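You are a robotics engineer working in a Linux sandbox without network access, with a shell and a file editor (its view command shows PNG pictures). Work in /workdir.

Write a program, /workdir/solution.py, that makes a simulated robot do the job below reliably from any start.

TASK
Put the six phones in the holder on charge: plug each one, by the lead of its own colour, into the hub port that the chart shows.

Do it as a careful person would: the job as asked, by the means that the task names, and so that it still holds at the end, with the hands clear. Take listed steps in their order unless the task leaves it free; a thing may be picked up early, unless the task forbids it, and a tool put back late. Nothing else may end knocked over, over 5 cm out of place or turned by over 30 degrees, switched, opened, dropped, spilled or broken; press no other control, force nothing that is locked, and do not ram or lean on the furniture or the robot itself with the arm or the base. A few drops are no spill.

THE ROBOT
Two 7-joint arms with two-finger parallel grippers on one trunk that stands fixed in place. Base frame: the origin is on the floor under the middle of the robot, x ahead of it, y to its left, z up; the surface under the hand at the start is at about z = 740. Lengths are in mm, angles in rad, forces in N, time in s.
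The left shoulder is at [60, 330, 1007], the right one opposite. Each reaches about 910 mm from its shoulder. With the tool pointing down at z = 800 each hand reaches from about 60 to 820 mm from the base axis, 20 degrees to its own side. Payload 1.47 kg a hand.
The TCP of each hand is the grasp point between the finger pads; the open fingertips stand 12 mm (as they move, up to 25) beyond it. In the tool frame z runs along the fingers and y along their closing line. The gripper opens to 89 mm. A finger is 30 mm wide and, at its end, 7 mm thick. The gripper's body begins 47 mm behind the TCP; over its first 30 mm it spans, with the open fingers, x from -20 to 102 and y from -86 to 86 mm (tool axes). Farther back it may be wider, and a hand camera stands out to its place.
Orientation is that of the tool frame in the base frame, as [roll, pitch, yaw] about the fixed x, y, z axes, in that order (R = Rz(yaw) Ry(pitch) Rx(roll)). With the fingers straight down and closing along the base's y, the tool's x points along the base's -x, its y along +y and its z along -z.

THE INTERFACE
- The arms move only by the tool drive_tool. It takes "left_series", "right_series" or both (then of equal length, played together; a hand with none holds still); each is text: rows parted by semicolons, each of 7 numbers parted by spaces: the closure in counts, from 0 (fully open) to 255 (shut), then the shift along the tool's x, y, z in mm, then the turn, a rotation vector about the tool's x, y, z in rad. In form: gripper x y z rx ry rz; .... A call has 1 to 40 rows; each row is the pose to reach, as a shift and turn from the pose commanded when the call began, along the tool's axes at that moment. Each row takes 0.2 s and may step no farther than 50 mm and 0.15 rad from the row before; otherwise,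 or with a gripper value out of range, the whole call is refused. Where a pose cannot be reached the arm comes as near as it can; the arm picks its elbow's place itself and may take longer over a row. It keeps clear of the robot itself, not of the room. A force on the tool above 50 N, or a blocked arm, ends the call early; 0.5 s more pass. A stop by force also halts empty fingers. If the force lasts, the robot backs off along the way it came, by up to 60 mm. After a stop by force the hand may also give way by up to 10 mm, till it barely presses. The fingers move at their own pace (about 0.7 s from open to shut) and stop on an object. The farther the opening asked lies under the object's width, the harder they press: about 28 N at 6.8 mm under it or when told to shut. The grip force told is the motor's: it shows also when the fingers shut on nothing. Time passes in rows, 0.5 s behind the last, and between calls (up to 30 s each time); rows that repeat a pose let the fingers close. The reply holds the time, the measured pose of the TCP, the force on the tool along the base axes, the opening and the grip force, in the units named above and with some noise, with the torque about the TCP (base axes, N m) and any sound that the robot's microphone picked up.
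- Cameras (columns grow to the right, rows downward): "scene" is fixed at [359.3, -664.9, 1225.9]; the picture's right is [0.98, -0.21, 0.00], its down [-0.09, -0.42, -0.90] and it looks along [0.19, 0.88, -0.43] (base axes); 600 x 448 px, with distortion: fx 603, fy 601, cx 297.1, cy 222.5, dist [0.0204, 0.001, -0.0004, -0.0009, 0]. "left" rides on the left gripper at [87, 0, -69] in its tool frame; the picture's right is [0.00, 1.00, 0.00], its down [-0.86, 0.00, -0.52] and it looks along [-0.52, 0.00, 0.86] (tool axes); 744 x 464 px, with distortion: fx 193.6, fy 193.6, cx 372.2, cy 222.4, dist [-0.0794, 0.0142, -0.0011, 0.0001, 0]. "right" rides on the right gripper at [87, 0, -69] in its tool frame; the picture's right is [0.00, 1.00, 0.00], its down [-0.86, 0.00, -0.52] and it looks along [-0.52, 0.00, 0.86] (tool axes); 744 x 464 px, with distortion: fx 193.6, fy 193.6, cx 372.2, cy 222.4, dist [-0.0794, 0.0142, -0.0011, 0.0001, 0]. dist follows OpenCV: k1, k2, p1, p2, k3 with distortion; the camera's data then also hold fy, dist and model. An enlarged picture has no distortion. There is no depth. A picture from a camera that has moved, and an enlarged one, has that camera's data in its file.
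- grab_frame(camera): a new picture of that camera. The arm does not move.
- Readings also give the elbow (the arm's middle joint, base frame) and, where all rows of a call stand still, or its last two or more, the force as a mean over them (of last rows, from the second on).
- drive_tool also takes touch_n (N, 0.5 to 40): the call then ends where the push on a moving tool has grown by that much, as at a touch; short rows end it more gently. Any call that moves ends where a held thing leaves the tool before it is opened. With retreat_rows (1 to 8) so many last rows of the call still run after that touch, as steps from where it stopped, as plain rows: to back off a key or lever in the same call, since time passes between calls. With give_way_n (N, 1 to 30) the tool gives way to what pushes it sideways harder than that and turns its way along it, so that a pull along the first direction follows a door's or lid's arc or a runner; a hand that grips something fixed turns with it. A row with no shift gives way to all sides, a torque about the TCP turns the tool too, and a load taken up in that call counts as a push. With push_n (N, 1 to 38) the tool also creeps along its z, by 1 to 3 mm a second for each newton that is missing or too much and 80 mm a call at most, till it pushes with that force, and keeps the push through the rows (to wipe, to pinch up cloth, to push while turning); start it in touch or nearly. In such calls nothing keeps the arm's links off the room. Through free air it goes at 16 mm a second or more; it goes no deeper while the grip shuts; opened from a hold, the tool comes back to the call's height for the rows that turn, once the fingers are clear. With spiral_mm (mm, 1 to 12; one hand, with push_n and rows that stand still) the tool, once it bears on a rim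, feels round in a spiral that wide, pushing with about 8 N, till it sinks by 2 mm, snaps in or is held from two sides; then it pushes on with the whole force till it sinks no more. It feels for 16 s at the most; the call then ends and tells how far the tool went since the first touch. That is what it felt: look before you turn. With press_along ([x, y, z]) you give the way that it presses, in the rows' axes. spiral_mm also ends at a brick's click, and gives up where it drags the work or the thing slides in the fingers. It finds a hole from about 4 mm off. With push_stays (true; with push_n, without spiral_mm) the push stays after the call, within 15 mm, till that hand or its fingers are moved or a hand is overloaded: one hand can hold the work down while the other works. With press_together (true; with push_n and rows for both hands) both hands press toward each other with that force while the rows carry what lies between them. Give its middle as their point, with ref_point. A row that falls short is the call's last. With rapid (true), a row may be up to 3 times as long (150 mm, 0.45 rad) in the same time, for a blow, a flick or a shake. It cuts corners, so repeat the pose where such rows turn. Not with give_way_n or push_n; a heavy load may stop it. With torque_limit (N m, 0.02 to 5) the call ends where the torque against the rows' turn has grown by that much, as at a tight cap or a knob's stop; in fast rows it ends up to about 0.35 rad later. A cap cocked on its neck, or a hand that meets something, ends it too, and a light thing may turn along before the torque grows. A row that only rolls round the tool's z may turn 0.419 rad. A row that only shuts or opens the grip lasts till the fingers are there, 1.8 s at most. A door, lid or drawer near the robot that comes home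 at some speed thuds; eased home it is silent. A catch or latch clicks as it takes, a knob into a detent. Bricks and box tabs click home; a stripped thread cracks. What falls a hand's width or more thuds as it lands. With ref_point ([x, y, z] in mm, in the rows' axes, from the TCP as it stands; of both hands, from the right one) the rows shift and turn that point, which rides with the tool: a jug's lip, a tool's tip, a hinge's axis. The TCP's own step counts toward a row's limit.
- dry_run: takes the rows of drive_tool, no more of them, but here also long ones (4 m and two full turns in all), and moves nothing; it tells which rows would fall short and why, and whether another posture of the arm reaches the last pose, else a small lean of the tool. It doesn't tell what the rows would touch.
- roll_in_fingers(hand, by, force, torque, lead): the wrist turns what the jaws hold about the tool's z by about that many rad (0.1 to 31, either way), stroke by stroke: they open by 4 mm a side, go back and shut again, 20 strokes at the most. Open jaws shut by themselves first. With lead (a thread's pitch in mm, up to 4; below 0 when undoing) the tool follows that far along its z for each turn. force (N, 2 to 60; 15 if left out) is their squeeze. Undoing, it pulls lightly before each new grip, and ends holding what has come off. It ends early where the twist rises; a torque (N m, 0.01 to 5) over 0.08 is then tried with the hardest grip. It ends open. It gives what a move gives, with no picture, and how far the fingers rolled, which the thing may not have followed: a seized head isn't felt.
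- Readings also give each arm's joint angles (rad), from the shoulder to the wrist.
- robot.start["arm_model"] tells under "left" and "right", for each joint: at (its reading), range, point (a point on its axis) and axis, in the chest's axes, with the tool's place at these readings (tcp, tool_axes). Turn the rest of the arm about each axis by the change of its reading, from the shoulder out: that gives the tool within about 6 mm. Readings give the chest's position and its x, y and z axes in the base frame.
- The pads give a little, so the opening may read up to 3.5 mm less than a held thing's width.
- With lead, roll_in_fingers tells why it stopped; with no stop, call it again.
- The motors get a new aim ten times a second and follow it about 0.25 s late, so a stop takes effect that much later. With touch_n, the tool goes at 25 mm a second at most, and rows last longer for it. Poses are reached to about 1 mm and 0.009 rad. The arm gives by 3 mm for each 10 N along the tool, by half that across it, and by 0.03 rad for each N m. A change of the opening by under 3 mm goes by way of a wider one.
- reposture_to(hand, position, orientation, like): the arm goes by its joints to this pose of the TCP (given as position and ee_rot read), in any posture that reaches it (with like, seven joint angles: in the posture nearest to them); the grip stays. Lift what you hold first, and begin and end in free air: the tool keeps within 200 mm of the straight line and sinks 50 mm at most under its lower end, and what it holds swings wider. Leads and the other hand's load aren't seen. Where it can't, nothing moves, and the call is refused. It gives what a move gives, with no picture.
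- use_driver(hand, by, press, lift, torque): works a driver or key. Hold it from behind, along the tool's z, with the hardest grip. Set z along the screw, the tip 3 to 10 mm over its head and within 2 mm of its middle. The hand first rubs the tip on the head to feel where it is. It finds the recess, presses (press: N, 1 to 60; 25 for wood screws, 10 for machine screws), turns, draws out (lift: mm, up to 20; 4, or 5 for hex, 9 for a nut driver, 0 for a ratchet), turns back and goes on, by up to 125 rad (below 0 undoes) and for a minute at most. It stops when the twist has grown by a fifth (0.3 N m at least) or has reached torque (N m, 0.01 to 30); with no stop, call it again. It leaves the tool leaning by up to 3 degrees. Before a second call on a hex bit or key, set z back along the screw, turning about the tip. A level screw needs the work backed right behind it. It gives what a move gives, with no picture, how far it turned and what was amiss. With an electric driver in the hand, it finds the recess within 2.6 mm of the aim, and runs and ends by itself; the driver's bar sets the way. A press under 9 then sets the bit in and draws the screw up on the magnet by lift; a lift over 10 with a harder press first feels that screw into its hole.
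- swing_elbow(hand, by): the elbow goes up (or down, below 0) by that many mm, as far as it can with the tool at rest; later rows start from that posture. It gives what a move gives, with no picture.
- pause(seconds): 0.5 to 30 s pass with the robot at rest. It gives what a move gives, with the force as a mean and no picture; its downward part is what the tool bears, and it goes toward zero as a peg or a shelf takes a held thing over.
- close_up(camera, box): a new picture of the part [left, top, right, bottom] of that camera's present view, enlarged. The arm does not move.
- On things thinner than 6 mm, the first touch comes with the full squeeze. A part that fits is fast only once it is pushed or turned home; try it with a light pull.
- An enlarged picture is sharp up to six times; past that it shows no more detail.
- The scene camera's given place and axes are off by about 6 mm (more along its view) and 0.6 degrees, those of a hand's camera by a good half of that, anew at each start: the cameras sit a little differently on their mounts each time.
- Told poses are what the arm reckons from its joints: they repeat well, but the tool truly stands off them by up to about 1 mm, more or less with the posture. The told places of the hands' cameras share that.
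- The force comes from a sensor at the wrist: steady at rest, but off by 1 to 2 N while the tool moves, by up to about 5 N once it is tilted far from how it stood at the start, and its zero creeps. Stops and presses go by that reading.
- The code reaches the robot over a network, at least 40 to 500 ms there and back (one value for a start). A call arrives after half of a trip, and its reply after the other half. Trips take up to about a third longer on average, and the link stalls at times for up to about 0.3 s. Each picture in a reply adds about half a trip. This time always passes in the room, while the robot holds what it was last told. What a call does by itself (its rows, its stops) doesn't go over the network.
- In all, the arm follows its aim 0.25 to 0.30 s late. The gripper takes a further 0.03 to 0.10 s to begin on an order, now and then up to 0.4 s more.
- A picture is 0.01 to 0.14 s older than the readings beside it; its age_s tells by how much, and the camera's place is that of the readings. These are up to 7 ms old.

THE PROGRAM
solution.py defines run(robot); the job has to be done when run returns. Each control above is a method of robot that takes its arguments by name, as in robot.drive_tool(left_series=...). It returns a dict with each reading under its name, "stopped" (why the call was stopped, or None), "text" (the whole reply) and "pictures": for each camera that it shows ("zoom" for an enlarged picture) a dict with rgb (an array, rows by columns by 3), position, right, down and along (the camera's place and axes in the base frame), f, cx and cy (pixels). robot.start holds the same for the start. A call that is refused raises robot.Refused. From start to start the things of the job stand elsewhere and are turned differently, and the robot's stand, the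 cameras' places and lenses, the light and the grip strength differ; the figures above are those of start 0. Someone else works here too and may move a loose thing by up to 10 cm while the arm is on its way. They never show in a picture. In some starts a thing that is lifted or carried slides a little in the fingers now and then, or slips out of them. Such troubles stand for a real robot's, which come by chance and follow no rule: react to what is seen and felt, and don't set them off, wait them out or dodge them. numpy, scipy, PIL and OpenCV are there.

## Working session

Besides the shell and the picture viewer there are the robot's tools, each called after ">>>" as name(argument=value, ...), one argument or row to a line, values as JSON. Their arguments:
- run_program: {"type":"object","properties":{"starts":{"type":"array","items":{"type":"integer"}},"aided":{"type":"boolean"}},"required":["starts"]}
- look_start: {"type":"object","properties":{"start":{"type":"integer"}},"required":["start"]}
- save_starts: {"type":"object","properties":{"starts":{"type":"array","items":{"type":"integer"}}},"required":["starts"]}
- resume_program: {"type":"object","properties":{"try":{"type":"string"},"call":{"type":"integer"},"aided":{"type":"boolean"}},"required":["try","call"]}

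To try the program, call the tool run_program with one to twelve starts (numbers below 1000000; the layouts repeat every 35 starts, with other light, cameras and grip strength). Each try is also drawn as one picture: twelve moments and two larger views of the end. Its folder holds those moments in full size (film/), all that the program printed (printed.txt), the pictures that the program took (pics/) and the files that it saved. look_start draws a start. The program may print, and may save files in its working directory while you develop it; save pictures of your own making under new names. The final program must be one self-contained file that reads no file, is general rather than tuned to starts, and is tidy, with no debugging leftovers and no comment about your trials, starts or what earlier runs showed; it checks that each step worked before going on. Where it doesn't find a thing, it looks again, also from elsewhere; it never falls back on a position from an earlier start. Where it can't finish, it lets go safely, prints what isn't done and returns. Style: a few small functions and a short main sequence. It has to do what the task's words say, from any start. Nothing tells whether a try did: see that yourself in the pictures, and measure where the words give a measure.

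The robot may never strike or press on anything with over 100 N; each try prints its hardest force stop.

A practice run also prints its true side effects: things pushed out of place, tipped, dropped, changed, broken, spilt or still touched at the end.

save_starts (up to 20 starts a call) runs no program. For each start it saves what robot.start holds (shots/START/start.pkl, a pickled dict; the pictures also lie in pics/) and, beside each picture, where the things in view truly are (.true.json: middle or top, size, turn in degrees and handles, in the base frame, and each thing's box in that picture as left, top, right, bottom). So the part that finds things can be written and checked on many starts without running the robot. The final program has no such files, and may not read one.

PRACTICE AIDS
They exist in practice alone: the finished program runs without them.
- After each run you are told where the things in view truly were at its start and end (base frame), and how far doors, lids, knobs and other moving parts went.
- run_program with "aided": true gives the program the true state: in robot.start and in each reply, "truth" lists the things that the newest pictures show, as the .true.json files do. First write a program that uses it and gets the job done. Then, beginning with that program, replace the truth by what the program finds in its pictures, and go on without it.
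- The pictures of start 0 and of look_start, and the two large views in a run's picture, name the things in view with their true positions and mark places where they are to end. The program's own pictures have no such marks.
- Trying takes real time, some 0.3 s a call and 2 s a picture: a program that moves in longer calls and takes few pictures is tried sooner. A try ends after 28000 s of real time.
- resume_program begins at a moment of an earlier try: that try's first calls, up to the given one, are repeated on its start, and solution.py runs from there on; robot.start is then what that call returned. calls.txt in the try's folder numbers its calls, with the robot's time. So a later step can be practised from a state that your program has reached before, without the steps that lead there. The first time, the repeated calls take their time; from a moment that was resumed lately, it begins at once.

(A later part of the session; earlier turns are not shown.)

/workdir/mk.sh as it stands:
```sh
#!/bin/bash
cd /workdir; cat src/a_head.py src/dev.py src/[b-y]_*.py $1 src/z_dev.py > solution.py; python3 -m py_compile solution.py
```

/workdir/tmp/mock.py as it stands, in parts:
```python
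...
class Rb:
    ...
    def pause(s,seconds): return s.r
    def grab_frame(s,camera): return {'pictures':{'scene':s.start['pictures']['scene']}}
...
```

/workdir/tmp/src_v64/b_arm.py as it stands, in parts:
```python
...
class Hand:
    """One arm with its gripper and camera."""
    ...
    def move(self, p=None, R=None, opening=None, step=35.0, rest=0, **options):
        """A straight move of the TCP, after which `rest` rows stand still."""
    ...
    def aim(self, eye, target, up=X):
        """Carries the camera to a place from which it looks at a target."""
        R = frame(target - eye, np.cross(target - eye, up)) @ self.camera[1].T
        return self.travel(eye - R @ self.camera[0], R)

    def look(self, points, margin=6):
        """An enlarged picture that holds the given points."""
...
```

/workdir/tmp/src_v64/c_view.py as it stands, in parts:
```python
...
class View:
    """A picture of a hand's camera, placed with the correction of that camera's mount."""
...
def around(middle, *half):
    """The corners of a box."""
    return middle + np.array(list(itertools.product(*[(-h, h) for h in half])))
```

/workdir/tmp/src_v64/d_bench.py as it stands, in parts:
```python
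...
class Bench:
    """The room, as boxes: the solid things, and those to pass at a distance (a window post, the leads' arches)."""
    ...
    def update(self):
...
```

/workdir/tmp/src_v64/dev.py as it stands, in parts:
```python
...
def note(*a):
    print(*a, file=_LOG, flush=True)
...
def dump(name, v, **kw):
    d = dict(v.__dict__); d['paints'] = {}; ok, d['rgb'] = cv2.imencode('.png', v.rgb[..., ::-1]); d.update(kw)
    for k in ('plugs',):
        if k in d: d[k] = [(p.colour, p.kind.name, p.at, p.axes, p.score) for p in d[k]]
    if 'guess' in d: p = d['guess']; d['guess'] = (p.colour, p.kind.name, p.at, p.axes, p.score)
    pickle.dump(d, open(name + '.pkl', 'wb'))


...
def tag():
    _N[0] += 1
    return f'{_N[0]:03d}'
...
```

View /workdir/tmp/a.png

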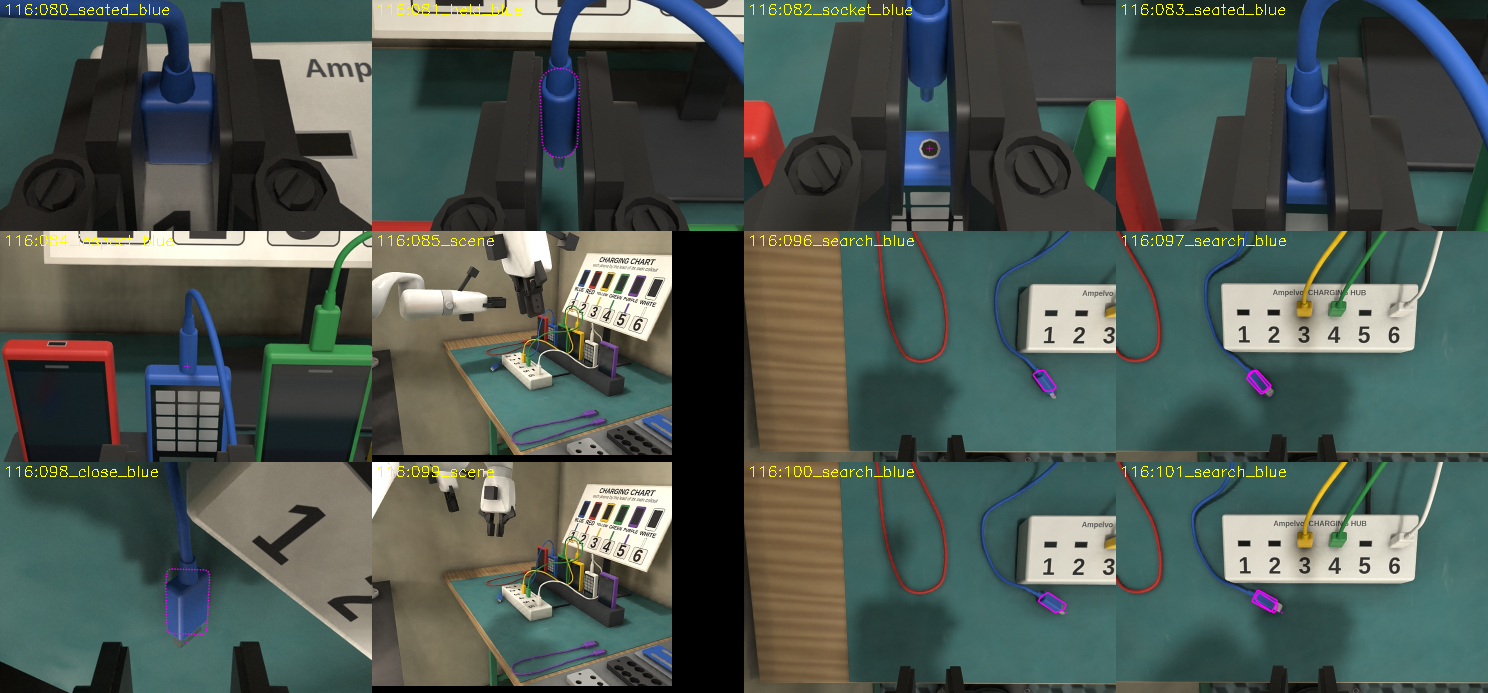

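```bash
cd /workdir; sed -n '514,523p' runs/036_start116/calls.txt; cat > tmp/probe3.py <<'E'
def setup(robot):
    b = Bench()
    st = dict(robot.start)
    st['pictures'] = {s: robot.grab_frame(camera=s)['pictures'][s] for s in ('left', 'right')}
    st.update({k: v for k, v in robot.pause(seconds=0.5).items() if k != 'pictures'})
    class W:
        Refused = robot.Refused; start = st
        def __getattr__(s, n): return getattr(robot, n)
    L, Rr = hands = [Hand(W(), side, b) for side in ("left", "right")]
    L.other, Rr.other = Rr, L
    for h in hands: h.closure = int(round(255 * (1 - h.width / 88.7)))
    b.hub = np.array([544, 30, 775.]); b.update()
    return b, L, Rr
def run(robot):
    b, L, Rr = setup(robot)
    note(L.p, L.width, Rr.p)
    note(Rr.aim(np.array([500, -200, 900.]), np.array([600, 130, 870.]), Z))
    def shots():
        t = tag()
        dump(f'{t}_a', View(robot.close_up(camera='scene', box=[230, 50, 480, 290])['pictures']['zoom'], L))
        dump(f'{t}_b', Rr.look(around(np.array([580, 130, 870.]), 130, 0, 90)))
        dump(f'{t}_c', View(robot.grab_frame(camera='left')['pictures']['left'], L))
    shots()
    for d in ([-40, 0, 4], [-25, 0, 35], [-41, 0, 13], [-41, 0, 13], [-41, 0, 13]):
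        L.move(L.p + d, step=12, rest=2); shots()
E
./mk.sh tmp/probe3.py
```

```text
514 800.4 s drive_tool
515 808.9 s drive_tool
516 809.0 s close_up
517 810.4 s drive_tool
518 811.8 s drive_tool
519 813.2 s drive_tool
520 815.7 s drive_tool
521 815.7 s close_up
522 815.9 s grab_frame
523 818.4 s reposture_to
```

>>> resume_program(
  try="036_start116",
  call=517,
)

```text
start 116: the program ran to its end; ended at 842 s after 26 calls; force stops 0; side effects: none; picture: runs/037_start116/film.png
truly, at the start (base frame, mm): red charging lead middle [572.0, 303.0, 743.0]; red wide plug middle [689.0, 324.0, 744.0], turned -90.0 degrees; red small plug middle [689.0, 288.0, 744.0], turned -90.0 degrees; blue charging lead middle [463.0, 292.0, 742.0]; blue wide plug middle [583.0, 289.0, 744.0], turned -100.0 degrees; blue small plug middle [580.0, 253.0, 745.0], turned -100.0 degrees; green charging lead middle [430.0, 166.0, 742.0]; green wide plug middle [544.0, 204.0, 744.0], turned -80.0 degrees; green small plug middle [550.0, 168.0, 744.0], turned -80.0 degrees; yellow charging lead middle [474.0, -132.0, 743.0]; yellow wide plug middle [593.0, -108.0, 744.0], turned -88.0 degrees; yellow small plug middle [592.0, -144.0, 744.0], turned -90.0 degrees; white charging lead middle [472.0, -186.0, 743.0]; white wide plug middle [589.0, -181.0, 744.0], turned -95.0 degrees; white small plug middle [593.0, -217.0, 745.0], turned -98.0 degrees; purple charging lead middle [458.0, -265.0, 742.0]
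truly, at the end (base frame, mm): red charging lead middle [578.0, 270.0, 742.0]; red wide plug middle [690.0, 322.0, 744.0], turned -77.0 degrees; red small plug middle [692.0, 282.0, 744.0], turned -73.0 degrees; blue charging lead middle [418.0, 90.0, 744.0]; blue wide plug middle [442.0, -59.0, 746.0], turned -166.0 degrees; blue small plug middle [494.0, 221.0, 745.0], turned -28.0 degrees; green charging lead middle [642.0, -18.0, 906.0]; green wide plug middle [544.0, 13.0, 788.0], turned 89.0 degrees; green small plug middle [705.0, 67.0, 888.0], turned 89.0 degrees; yellow charging lead middle [647.0, 10.0, 858.0]; yellow wide plug middle [544.0, 47.0, 788.0], turned 90.0 degrees; yellow small plug middle [705.0, -7.0, 888.0], turned 91.0 degrees; white charging lead middle [672.0, -80.0, 835.0]; white wide plug middle [544.0, -55.0, 788.0], turned 90.0 degrees; white small plug middle [705.0, -81.0, 869.0], turned 130.0 degrees; purple charging lead middle [458.0, -265.0, 742.0]
```

```bash
cd /workdir; cat src/e_plug.py
```

```text
# ---- Seeing plugs ----------------------------------------------------------------------------------------------------

# A plug's place is the middle of its body's front face; its axes are its way, its width and its thickness.
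Plug = namedtuple("Plug", "colour kind at axes score", defaults=[0.0])
# How freely a fit may shift a plug along those axes and turn it about them.
LYING, ON_EDGE, HANGING = [5, 5, 2, 0.1, 0.08, 0.2], [5, 2, 5, 0.1, 0.2, 0.08], [10, 10, 10, 0.4, 0.2, 0.2]


def body_points(kind):
    """Points on the rounded rims of a plug's body, in its own axes."""
    angles = np.radians(np.arange(7.5, 360, 15))
    ways = np.c_[np.cos(angles), np.sin(angles)]
    core = np.sign(ways) * (np.array([kind.width, kind.thick]) / 2 - kind.radius)
    rims = []
    for bend in np.radians([0, 30, 60, 90]):
        back, rim = BEVEL * (1 - np.sin(bend)), core + ways * (kind.radius - BEVEL * (1 - np.cos(bend)))
        rims += [np.c_[np.full(len(rim), x), rim] for x in (-back, back - kind.length)]
    return np.vstack(rims)


def outline(view, plug, count=72):
    """Evenly spread points on the body's outline in a view, in its own axes, with their outward ways."""
    points = body_points(plug.kind)
    pixels = view.project(plug.at + points @ plug.axes.T)
    hull = cv2.convexHull(pixels.astype(np.float32), returnPoints=False)[:, 0]
    hull = np.r_[hull, hull[0]]
    sides = np.diff(pixels[hull], axis=0)
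    run = np.r_[0, np.cumsum(np.linalg.norm(sides, axis=1))]
    marks = (np.arange(count) + 0.5) / count * run[-1]
    way = sides[np.searchsorted(run, marks) - 1]
    normals = np.c_[way[:, 1], -way[:, 0]] / np.linalg.norm(way, axis=1, keepdims=True)
    return np.column_stack([np.interp(marks, run, column) for column in points[hull].T]), normals


def edges(view, colour, pixels, normals, reach):
    """How many pixels out along each normal the colour ends, and how plainly."""
    steps = np.linspace(-reach, reach, 41)
    lines = pixels[:, None] + steps[:, None] * normals[:, None]
    gap = max(1.5, reach / 8) * normals[:, None]
    paint, rgb = view.paint(colour), view.rgb.astype(np.float32)
    jump = np.linalg.norm(pick(rgb, lines - 0.6 * gap) - pick(rgb, lines + 0.6 * gap), axis=-1)
    ends = np.clip(pick(paint, lines - 2 * gap) - pick(paint, lines + 2 * gap), 0, 1)
    best = (jump * ends ** 2 * (1 - 0.5 * (steps / reach) ** 2)).argmax(1)
    return steps[best], ends[np.arange(len(best)), best]


def outline_misses(view, plug, reach, between_fingers):
    """How far a shifted plug's outline lies from the edges near this one's, in units of blur, and their plainness."""
    scale = view.focal[0] / ((plug.at - view.eye) @ view.axes[:, 2])
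    points, normals = outline(view, plug)
    points, normals = (part[abs(normals[:, 1]) >= 0.8 * between_fingers] for part in (points, normals))
    pixels, blur = view.project(plug.at + points @ plug.axes.T), 0.5 + 0.05 * scale
    out, plain = edges(view, plug.colour, pixels, normals, max(reach * scale, 2.0))
    misses = lambda plug: (((view.project(plug.at + points @ plug.axes.T) - pixels) * normals).sum(1) - out) / blur
    return misses, plain, np.full(len(plain), max(1, reach * scale / 6 / blur))


def fit_plug(views, guess, slack, between_fingers=False):
    """The plug whose outline fits some views best; slack tells how freely it shifts and turns about its own axes."""
    middle, stiff, v = guess.axes[:, 0] * -guess.kind.length / 2, 1 / np.square(slack), np.zeros(6)

    def moved(v):
        spin = turn(guess.axes @ v[3:])
        return guess._replace(at=guess.at + guess.axes @ v[:3] + middle - spin @ middle, axes=spin @ guess.axes)

    for reach in (3.5, 2, 1.2, 0.8):
        misses, plain, loose = zip(*(outline_misses(view, moved(v), reach, between_fingers) for view in views))
        plain, loose = np.concatenate(plain), np.concatenate(loose)
        off = lambda v: np.concatenate([miss(moved(v)) for miss in misses])
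        for _ in range(4):
            now = off(v)
            J = np.column_stack([(off(v + 1e-3 * e) - now) / 1e-3 for e in np.eye(6)])
            weight = plain / (loose ** 2 + now ** 2) / 4
            v = v - np.linalg.solve(J.T * weight @ J + np.diag(stiff), J.T * weight @ now + stiff * v)
    return moved(v)._replace(score=np.mean(np.minimum(2 * plain, 1) * np.exp(-0.5 * off(v) ** 2)))


def likely_places(view, grid, colour, cable=False):
    """Points of a millimetre grid at which a view shows a plug or a free stretch of cable, with heading and score."""
    paint = view.sample(grid, view.paint(colour))
    clutter = 4 * np.max([view.sample(grid, view.paint(c)) > 0.5 for c in PAINTS], axis=0) if cable else paint
    mean = lambda image, mask: cv2.filter2D(image.astype(np.float32), -1, mask / mask.sum())
    x, y, _ = sheet(np.zeros(3), 28, 28, 1.0).transpose(2, 0, 1)
    headings, scores = np.radians(np.arange(0, 180, 15)), []
    for heading in headings:
        along, across = abs(x * np.cos(heading) + y * np.sin(heading)), abs(y * np.cos(heading) - x * np.sin(heading))
        body = (along < 13) & (across < (1.5 if cable else 5))
        beside = (along < 22) & (across < 13) & (across > (5 if cable else np.where(along < 18, 10, 4.5)))
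        scores.append(mean(paint, body) - mean(clutter, beside))
    best = np.max(scores, axis=0) * cv2.erode(view.shows(grid).astype(np.uint8), np.ones((25, 25)))
    while best.max() > 0.33:
        row, column = np.unravel_index(best.argmax(), best.shape)
        yield grid[row, column], headings[np.argmax([score[row, column] for score in scores])], best[row, column]
        cv2.circle(best, (int(column), int(row)), 10, 0, -1)


def middle_of(plug):
    return plug.at - plug.kind.length / 2 * plug.axes[:, 0]


def flipped(plug):
    return plug._replace(at=plug.at - plug.kind.length * plug.axes[:, 0], axes=plug.axes * [-1, -1, 1])


def level_axes(plug):
    """The plug's way on the table, the way across it, and up."""
    return frame(Z, plug.axes[:, 0])


def spans(plug):
    """How broad and how high the plug lies."""
    kind, (c, s) = plug.kind, abs(plug.axes[2, :0:-1])
    core = np.array([kind.width, kind.thick]) - 2 * kind.radius
    return core @ [[c, s], [s, c]] + 2 * kind.radius


def on_edge(plug):
    return plug.kind is not ROUND and abs(plug.axes[2, 1]) > 0.6


def footprint(plug, ahead, half_length, half_width):
    """Points in a level strip along a lying plug, about a place so far ahead of its front."""
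    return sheet(plug.at + ahead * plug.axes[:, 0], half_length, half_width, 1.0, *level_axes(plug).T[:2])


def facing(view, plug):
    """The plug turned so that its lead is behind it; scored down unless its colour fills it and ends at its tip."""
    paint = lambda *strip: view.sample(footprint(*strip), view.paint(plug.colour))
    tail = lambda plug: paint(plug, -plug.kind.length - 11, 8, 2).max(1).mean()
    best = max(plug, flipped(plug), key=tail)
    filled = paint(best, -plug.kind.length / 2, 11, 3).mean()
    beyond = paint(best, 15, 2, 4).max(1).mean()
    return best._replace(score=best.score * min(1, 0.4 + tail(best)) * min(1, 0.3 + filled) * (1 - 0.5 * beyond))


def settle(view, colour, kinds, middle, way):
    """The best fit of any of the kinds, flat or on edge, to a plug that lies about there."""
    fits = []
    for kind, roll, shift in itertools.product(kinds, (0, np.pi / 2), (-5, 0, 5)):
        if not (roll and kind is ROUND):
            raised = (view.eye - middle) / (view.eye - middle)[2] * (kind.width - kind.thick) / 2 * (roll > 0)
            at, axes = middle + raised + way * (kind.length / 2 + shift), frame(Z, way) @ turn(X * roll)
            fit = facing(view, fit_plug([view], Plug(colour, kind, at, axes), ON_EDGE if roll else LYING))
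            fits.append(fit._replace(score=fit.score + 0.008 * (spans(fit)[0] - WIDE.width) - 0.05 * (roll > 0)))
    return max(fits, key=lambda plug: plug.score)


def distinct(plugs):
    """The plugs without those that lie where a better one does."""
    kept = []
    for plug in sorted(plugs, key=lambda plug: -plug.score):
        if all(np.linalg.norm(middle_of(plug) - middle_of(other)) > 11 for other in kept):
            kept.append(plug)
    return kept


def lying_places(view, bench, colour, cable):
    """Middles, ways and scores of the likely places on the table and on what stands there."""
    grid = sheet(np.array([*bench.hub[:2] + [45, 30], TABLE + 4]), 230, 410, 1.0)
    for at, heading, score in likely_places(view, grid, colour, cable):
        middle = bench.landing(view.eye, at, 2 if cable else 4.5)
        if middle is not None and not (colour == "white" and np.all(abs(middle - bench.hub) < [45, 110, 15])):
            yield middle, turn(Z * heading)[:, 0], score


def lying_plugs(view, bench, colour, kinds):
    """The plugs of one colour that a view shows lying about, the plainest first."""
    places = itertools.islice(lying_places(view, bench, colour, False), 8)
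    plugs = distinct(settle(view, colour, kinds, at, way) for at, way, _ in places)
    return [plug for plug in plugs if plug.score > 0.45]


def lying_cable(view, bench, colour):
    """Stretches of the cable of one colour that a view shows lying free on the table."""
    return [Plug(colour, CABLE, at + CABLE.length / 2 * way, frame(Z, way), 0.8 * score)
            for at, way, score in itertools.islice(lying_places(view, bench, colour, True), 30)
            if score > 0.6 and at[2] < TABLE + 4 and at[0] > bench.hub[0] - 150]


def hanging_plug(views, colour, kind, spot, way):
    """The plug that two views from along a level way show hanging about a spot; or None."""
    left, fits = np.cross(Z, way), []
    grid = sheet(spot + 20 * Z, 125, 110, 1.0, Z, left)
    for pair in itertools.product(*(list(itertools.islice(likely_places(view, grid, colour), 3)) for view in views)):
        middle, miss = crossing([(view.eye, place[0]) for view, place in zip(views, pair)])
        if miss < 4 and np.linalg.norm(middle - spot) < 150 and len(fits) < 12:
            down = (np.cos(pair[-1][1]) * Z + np.sin(pair[-1][1]) * left) * -np.sign(np.cos(pair[-1][1]))
            for roll in np.radians([0] if kind is ROUND else [0, 45, -45, 90]):
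                guess = Plug(colour, kind, middle + 14 * down, frame(turn(down * roll) @ -way, down))
                fits.append(fit_plug(views, guess, HANGING))
    return max((plug for plug in fits if plug.score > 0.4), key=lambda plug: plug.score, default=None)


def sideways_shift(view, plug):
    """How far across the line of sight a view shows a plug from where it is taken to be, and how plainly."""
    middle = middle_of(plug)
    axes, half = frame(view.ray(middle), Z).T[:2], np.array([17, plug.kind.width / 2 + 2])
    hull = cv2.convexHull(view.project(plug.at + body_points(plug.kind) @ plug.axes.T).round().astype(np.int32))
    mask = cv2.fillConvexPoly(np.zeros(view.rgb.shape[:2], np.float32), hull, 1)
    shape = view.sample(sheet(middle, *half, 0.2, *axes), mask)
    grid = sheet(middle, *(half + [9, 2.4]), 0.2, *axes)
    at, score = best_match(view.sample(grid, view.paint(plug.colour)), shape, grid)
    return at - middle, score
```

```bash
cd /workdir; ls -d runs/03[01]*; grep -E "^(  move r|up|before|closed|out|HEARD|width)" runs/031_*/log.txt | cut -c1-210 | sed -E 's/rt=[0-9]+ //; s/q=\[[^]]*\]//' | tail -42 | head -36
```

```text
runs/030_start42
runs/031_start39
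  move r t=411.3 p=[ 445.1 -258.9  770.9] err=  F=[-0.2  0.3  0.7] w=18.4  {} 
  move r t=413.1 p=[ 444.5 -258.7  914.8] err=[-0.6  0.2 -0.2]  F=[0.3 0.1 0. ] w=18.9  {} 
  move r t=414.4 p=[ 444.7 -258.7  914.8] err=  F=[0.3 0.3 0.2] w=29.7  {} 
  move r t=428.8 p=[ 435.2 -256.5  811.8] err=[-0.3  0.1  0.1] [-0. -0. -0.] F=[0.1 0.2 0. ] w=29.7  {} 
  move r t=430.8 p=[ 434.9 -256.1  915.6] err=[-0.3  0.4  0.6]  F=[0.2 0.  0. ] w=29.7  {} 
width 15.9
HEARD pop
  move r t=451.5 p=[ 400.3 -279.4 1036.4] err=  F=[-0.2  0.3  0.2] w=50.8  {} 
  move r t=473.6 p=[379.6 158.2 905.1] err=[-1.1 -0.1  0.4] [-0.   -0.   -0.01] F=[0.3 0.2 0.2] w=50.8  {} 
  move r t=493.6 p=[380.3 159.  904.4] err=[-0.4  0.7 -0.3] [0.   0.   0.01] F=[ 0.2  0.1 -0.1] w=50.8  {} 
  move r t=497.9 p=[499.2 189.  853.2] err=[ 0.3 -1.   0.6] [-0.   -0.   -0.01] F=[-0.1 -0.2  0.3] w=50.8  {} 
  move r t=499.3 p=[499.2 188.7 852.7] err=  F=[ 0.3 -0.1 -0.1] w=12.7  {} 
width 12.7
  move r t=539.5 p=[ 500.   -71.8 1261.1] err=[ 1.3 -0.6 -0.2] [ 0.   -0.01  0.  ] F=[ 0.4  0.1 -0.5] w=12.7  {} 
  move r t=542.8 p=[ 537.9 -146.1 1262. ] err=[-0.  -0.3  0.7] [0. 0. 0.] F=[0.  0.3 0.1] w=12.7  {} 
width 16.7
  move r t=576.1 p=[ 537.5 -145.5 1260.8] err=[ 0.   0.1 -0.5] [-0.  0. -0.] F=[0.3 0.1 0.3] w=12.7  {} 
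  move r t=577.8 p=[ 537.7 -145.6 1260.7] err=[-0.2  0.2 -0.6] [ 0.01 -0.01  0.  ] F=[ 0.6  0.3 -0.7] w=12.7  {} 
width 15.9
  move r t=612.9 p=[ 538.3 -145.8 1261.1] err=[ 0.   0.  -0.2] [-0.  0. -0.] F=[ 0.4  0.  -0.1] w=12.7  {} 
  move r t=614.4 p=[ 538.4 -145.7 1261.1] err=[ 0.5  0.1 -0.2] [-0.01 -0.01  0.  ] F=[ 0.2 -0.1 -0.4] w=12.7  {} 
width 16.7
  move r t=646.2 p=[ 538.  -144.8 1260.1] err=[ 0.2  0.5 -1.2] [-0.   -0.01 -0.01] F=[-0.1 -0.4 -0.1] w=12.7  {} 
  move r t=648.2 p=[ 537.5 -145.9 1261.8] err=[-0.4 -0.1  0.5] [-0.    0.    0.01] F=[-0.2 -0.2 -0.2] w=12.7  {} 
width 15.9
  move r t=683.8 p=[ 538.2 -145.9 1260.7] err=[ 0.4 -0.3 -0.6] [-0.01 -0.01 -0.  ] F=[-0.1  0.   0.3] w=12.7  {} 
  move r t=685.4 p=[ 537.7 -144.4 1261.5] err=[-0.2  1.4  0.2] [0. 0. 0.] F=[-0.1 -0.1 -0.3] w=12.7  {} 
  move r t=702.9 p=[ 536.7 -145.1 1246.6] err=[-0.9 -0.2  0.4] [-0.01  0.    0.  ] F=[ 0.1  0.2 -0.2] w=12.7  {} 
  move r t=706.1 p=[ 522.7  -96.7 1246.7] err=[0.6 0.3 0.5] [ 0.01 -0.    0.01] F=[-0.1 -0.1 -0.3] w=12.7  {} 
width 15.9
  move r t=772.5 p=[691.7  -4.8 964.2] err=[0.2 0.2 0.6] [-0. -0.  0.] F=[ 0.4 -0.6 -0.4] w=13.2  {} 
  move r t=774.0 p=[690.5  -3.9 926.4] err=[-0.2 -0.1 -0.8] [0. 0. 0.] F=[ 0.3 -0.4  0.2] w=12.7  {} 
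  move r t=775.2 p=[684.9 -14.3 914. ] err=[-0.2  0.1  0.8] [0. 0. 0.] F=[0.2 0.  0.1] w=12.7  {} 
  move r t=777.9 p=[685.  -14.5 895. ] err=[-0.1 -0.1 -0.2] [-0.   -0.   -0.01] F=[ 0.6 -0.2  0. ] w=12.7  {'touch_n': 3} 
  move r t=780.7 p=[685.2  -2.6 963.3] err=[ 0.1 -0.2  0.1] [0.   0.   0.01] F=[ 0.2 -0.6 -0.1] w=12.7  {} 
  move r t=782.1 p=[685.4  -1.5 927.4] err=[0.6 0.3 0.3] [-0.  0. -0.] F=[ 0.3 -0.4 -0.2] w=12.7  {} 
```

```bash
cd /workdir && ls && cat mk.sh mkfinal.sh && wc -l src/*
```

```text
__pycache__
base.py
dv.py
ex.py
geo.py
kin.py
lg.py
mk.sh
mkfinal.sh
mm.py
mont.py
pics
runs
shots
sm.py
solution.py
src
start0
t1.py
t2.py
tmp
#!/bin/bash
cd /workdir; cat src/a_head.py src/dev.py src/[b-y]_*.py $1 src/z_dev.py > solution.py; python3 -m py_compile solution.py
#!/bin/bash
cd /workdir; cat src/a_head.py src/[b-y]_*.py | grep -v '#DEV$' | python3 -c "import sys; print(sys.stdin.read().rstrip())" > ${1:-solution.py}; python3 -m py_compile ${1:-solution.py}
   67 src/a_head.py
  295 src/b_arm.py
   76 src/c_view.py
   46 src/d_bench.py
  122 src/d_hub.py
   30 src/dev.py
  205 src/e_plug.py
   30 src/f_lead.py
  113 src/f_survey.py
  145 src/g_pick.py
  186 src/h_hang.py
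  177 src/i_seat.py
   87 src/y_main.py
   21 src/z_dev.py
 1600 total
```

```bash
cd /workdir && cat src/i_seat.py src/y_main.py
```

```text
# ---- Plugging in -----------------------------------------------------------------------------------------------------

def over(end, height, aside=0.0):
    """The TCP's pose that holds an end's plug upright, with its tip so high over its socket or a place beside that."""
    held = end.hand.held
    R = seated(end).axes @ held.axes.T
    return end.at + aside + height * Z - R @ (held.at + held.kind.tip * held.axes[:, 0]), R


def depth(end):
    """How far the plug's tip is below the rim of its socket."""
    return (over(end, 0)[0] - end.hand.p)[2]


def sight_held(hand):
    """Looks how the plug sits in the fingers, as far as that shows across the line of sight."""
    held = hand.held
    plug = held._replace(at=hand.p + hand.R @ held.at, axes=hand.R @ held.axes)
    view = hand.look(around(middle_of(plug), 14, 14, 24))
    shift, score = sideways_shift(view, plug)
    dump(f'{tag()}_held_{held.colour}', view, plugs=[plug._replace(at=plug.at + shift)], guess=plug); note('held', round(score, 2), 'moved', np.round(shift, 1), truth_of(view, plug)) #DEV
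    if score > 0.35:
        hand.held = held._replace(at=held.at + hand.R.T @ shift)


def feel_held(end, side):
    """Touches the plug's tip on the face beside its socket, which tells how it sits along the line of sight."""
    hand, aside = end.hand, side * (-14 * X if end.kind is WIDE else 12 * end.hand.sign * Y)
    hand.move(*over(end, 8, aside), step=20, rest=1)
    hand.move(*over(end, -10, aside), step=2, touch_n=3)
    note('poke', round(depth(end), 1), (hand.stopped or '')[:30]) #DEV
    need(hand.stopped, "the face round its socket is not to be felt")
    sight = middle_of(hand.held) - hand.camera[0]
    hand.held = hand.held._replace(at=hand.held.at + sight * depth(end) / (hand.R @ sight)[2])


def sight_socket(end):
    """Looks past the held plug where its socket is; tells whether that shows free."""
    end.hand.move(*over(end, 22), step=20, rest=1)
    view = end.hand.look(around(end.at + 15 * Z, 10, 14, 22))
    at, score = find_socket(view, end.at, end.kind, end.face, [7, 4])
    dump(f'{tag()}_socket_{end.colour}', view, socket=at); note('socket', np.round(at - end.at, 1), round(score, 2), 'HIDDEN' * (score < 0.75)) #DEV
    if score > 0.4 + 0.05 * np.linalg.norm(at - end.at):
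        end.at = at
    return score > 0.75


def sweep(end):
    """Wipes a cable that lies over the socket backward with the plug's tip."""
    for height, ahead in ((8, -20), (2, -20)):
        end.hand.move(*over(end, height, ahead * X), step=10)
    end.hand.move(*over(end, 2, 9 * X), step=4, touch_n=3)
    end.hand.move(*over(end, 2), step=5)


def regrip(hand, higher):
    """Takes hold of a standing plug anew, somewhat higher."""
    place, held = hand.p + higher * Z, hand.held
    release(hand)
    for _ in range(2):
        hand.move(place)
    hand.held = held._replace(at=held.at + higher * held.axes[:, 0])
    hand.move(opening=0, rest=1)


def push_home(end, snapped):
    """Feels for the socket under the plug and pushes it in, with a new grip if need be."""
    hand = end.hand
    hand.move(*over(end, -2), step=2, touch_n=3)
    note('rim', round(depth(end), 1), (hand.stopped or '')[:30]) #DEV
    if depth(end) > -1.8:
        hand.move(push_n=18, press_along=(hand.R.T @ -Z).tolist(), rest=2, spiral_mm=2.5)
        note('SEAT', end, round(depth(end), 1), 'snap' * snapped(), [v for k, v in hand.reply.items() if 'first touch' in k], (hand.stopped or '')[30:90]) #DEV
    if not snapped() and 3.5 < depth(end) < end.kind.tip + 16:
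        regrip(hand, 4)
        note('AGAIN', hand.width) #DEV
        if not snapped():
            hand.move(hand.p - 18 * Z, step=1.5, touch_n=22)
    if snapped(): note('SNAPPED') #DEV


def hover(end):
    """The pose over a socket from which the held plug shows against a dark ground."""
    return over(end, 85 if end.kind is WIDE else 58)


def carry(end):
    """Takes an end's plug to where it hovers, in a posture that gets down from there, best with the lead inward."""
    hand, (p, R) = end.hand, hover(end)
    goals = hand.glide(hand.choices(over(end, -end.kind.tip)[0], R), R, p, p - 30 * X)
    inward = [q for q in goals if (hand.sign * hand.chain.forward(np.linspace(hand.q, q, 9))[1][:, 1, 0]).max() < 0.7]
    if not inward: note('OUTWARD', end, hand.q, *goals) #DEV
    return hand.travel(p - 30 * X, R, inward) or hand.travel(p - 30 * X, R, goals) or bring(end, p - 30 * X, R)


def seat(end, side):
    """Plugs in a plug that hovers over its socket; tells whether it sits."""
    hand = end.hand
    hand.move(*hover(end), step=15)
    sight_held(hand)
    free = sight_socket(end)
    feel_held(end, side)
    if not free:
        sweep(end)
    if free or sight_socket(end):
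        hand.move(*over(end, 5), rest=1)
    else:
        sweep(end)
    above, before = over(end, 12), len(hand.bench.sounds)
    snapped = lambda: "snap" in hand.bench.sounds[before:]
    attempt(push_home, end, snapped)
    dump(f'{tag()}_seated_{end.colour}', view := hand.look(around(end.at + 15 * Z, 10, 14, 20))); note(truth_of(view, end)) #DEV
    if not snapped():
        hand.move(*above, step=8)
        need(hand.firm, "a plug slipped in the fingers")
    return snapped()


def withdraw(hand):
    """Draws the fingers level off a standing plug, so as not to lift its lead, and then back out of its way."""
    for shift in ([-40, 0, 4], [-25, 0, 35]):
        hand.move(hand.p + shift, step=12)
    away = np.minimum(hand.bench.hub + [-50, 0, 180] - hand.p, [-60, 0, 80]) * [1, 0, 1]
    for share, dip in itertools.product((1, 0.6), (0, 0.4, 0.8, 1.1)):
        place, R = hand.p + share * away, turn(Y * dip) @ hand.R
        if hand.reaches(place, R, hand.q, 10) and hand.glide([hand.q], R, place):
            note('withdraw', hand.side, share, dip) #DEV
            return hand.move(place, R, step=20)
    note('SHORT withdraw') #DEV


def confirm(end):
    """Looks whether a seated plug still sits, if a pop has been heard since it last did."""
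    bench = end.hand.bench
    if end.done and end.pops < bench.sounds.count("pop") and not end.hand.held:
        end.done, end.pops = sits(end.hand, end), bench.sounds.count("pop")
        bench.update()
        need(end.done, "its plug came out again")


def plug_in(lead):
    """Plugs in the lead's next plug, which its hand holds, and lets go of it."""
    end = lead.loose[0]
    hand = end.hand
    clear = lambda: make_way(lead) if hand.other.held else park(hand.other)
    clear()
    need(hand.firm and carry(end), "its socket is out of reach")
    clear()
    confirm(lead.port)
    end.done = need(hand.firm and (seat(end, 1) or seat(end, -1)), "its plug does not go in")
    end.pops = hand.bench.sounds.count("pop")
    release(hand)
    attempt(withdraw, hand)
    hand.bench.update()
    confirm(end)


def unplug(end):
    """Takes a wide plug out of the hub again, so that its lead can be lifted by it."""
    hand, plug = end.hand, seated(end)
    p, R = air_pose(plug)
    before = p + [-35, 0, 5]
    park(hand.other)
    hand.move(opening=plug.kind.width + 6)
    goals = hand.glide(hand.choices(p, R), R, before)
    gets_to = lambda place: hand.travel(place, R, hand.glide(goals, R, place))
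    need(any(gets_to(before + z * Z) for z in (100, 150, 50)), "its port is out of reach")
    above = hand.p
    for place in (before, p):
        hand.move(place, R, step=15, rest=1)
    end.done = False
    hand.bench.update()
    close_on(hand, plug)
    hand.move(p + 16 * Z, step=4)
    hand.move(above, step=25)


# ---- The job ---------------------------------------------------------------------------------------------------------

def let_go(lead, hand):
    """Frees a hand without dropping the lead or pulling at a socket."""
    if hand.other.held and hand.p[2] > hand.other.p[2] + 250:
        hand_down(hand)
    elif hand.other.held or lead.phone.done:
        release(hand)
        hand.move(hand.p - 60 * hand.R[:, 2])
    elif lead.port.done:
        put_down(hand, hand.bench.hub + [-100, 290 * hand.sign, 0], hand.sign * Y)
    else:
        lay_out(hand)


def advance(lead, misses):
    """Does the next thing that a lead needs; after two misses in a row it gets a fresh start."""
    for end in lead.ends:
        confirm(end)
    held = [end for end in lead.ends if end.hand.held]
    amiss = [end for end in held if misses >= 2 or not end.hand.firm]
    note('=====', lead.colour, 'let_go' if amiss else 'plug_in' if held == lead.loose else 'hand_over' if held == [lead.phone] else 'MIRROR' if held else 'unplug' if misses % 2 and lead.port.done else 'fetch', misses, lead.hand.reply['t'], 'call', _CALLS[0]) #DEV
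    if amiss:
        let_go(lead, amiss[0].hand)
    elif held == lead.loose:
        plug_in(lead)
    elif held:
        hand_over(lead.port if lead.phone in held else lead.phone, misses)
    elif lead.port.done and misses % 2:
        unplug(lead.port)
    else:
        fetch(lead)


def connect(lead):
    """Works on a lead until both of its plugs sit, or for so many steps; the hands end empty."""
    misses, hands = 0, [end.hand for end in lead.ends]
    for step in range(2 * STEPS):
        if lead.done or (step >= STEPS or misses >= MISSES) and not any(hand.held for hand in hands):
            break
        trouble = attempt(advance, lead, misses)
        misses, lead.trouble = (misses + 1, trouble) if trouble else (0, lead.trouble)
        for hand in hands:
            if trouble and not hand.held:
                attempt(rise, hand)
        if trouble or lead.done or lead.moved and not any(hand.held for hand in hands): dump(f'{tag()}_scene', View(lead.hand.robot.grab_frame(camera='scene')['pictures']['scene'], lead.hand)) #DEV
    lead.failures += not lead.done
    for hand in hands:
        if hand.held and attempt(let_go, lead, hand):
            attempt(release, hand)


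def connect_all(hands):
    """Connects lead after lead, those that failed last, and looks at the plugs when one popped out and at the end."""
    bench = hands[0].bench
    for _ in range(ROUNDS * len(PAINTS)):
        waiting = [lead for lead in bench.leads if not lead.done and lead.failures < ROUNDS]
        if not waiting:
            return
        before = len(bench.sounds)
        connect(min(waiting, key=lambda lead: lead.failures))
        if "pop" in bench.sounds[before:] or all(lead.done or lead.failures == ROUNDS for lead in waiting):
            note('===== all inspect 0', hands[0].reply['t'], 'call', _CALLS[0]) #DEV
            for hand in hands:
                attempt(inspect, hand)


def report(leads, trouble):
    """Prints what is not done."""
    for colour in sorted(set(PAINTS) - {lead.colour for lead in leads}):
        print(f"Not done: the {colour} lead; {trouble}.")
    for lead in leads:
        for end in lead.loose:
            print(f"Not done: {end}; {lead.trouble or 'it came out again'}.")
            note("Not done:", end, lead.trouble) #DEV


def run(robot):
    bench = Bench()
    left, right = hands = [Hand(robot, side, bench) for side in ("left", "right")]
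    left.other, right.other = right, left
    trouble = attempt(survey, hands) and attempt(survey, hands)
    connect_all(hands)
    for hand in hands:
        if bench.hub is not None:
            attempt(park, hand)
    report(bench.leads, trouble)
```

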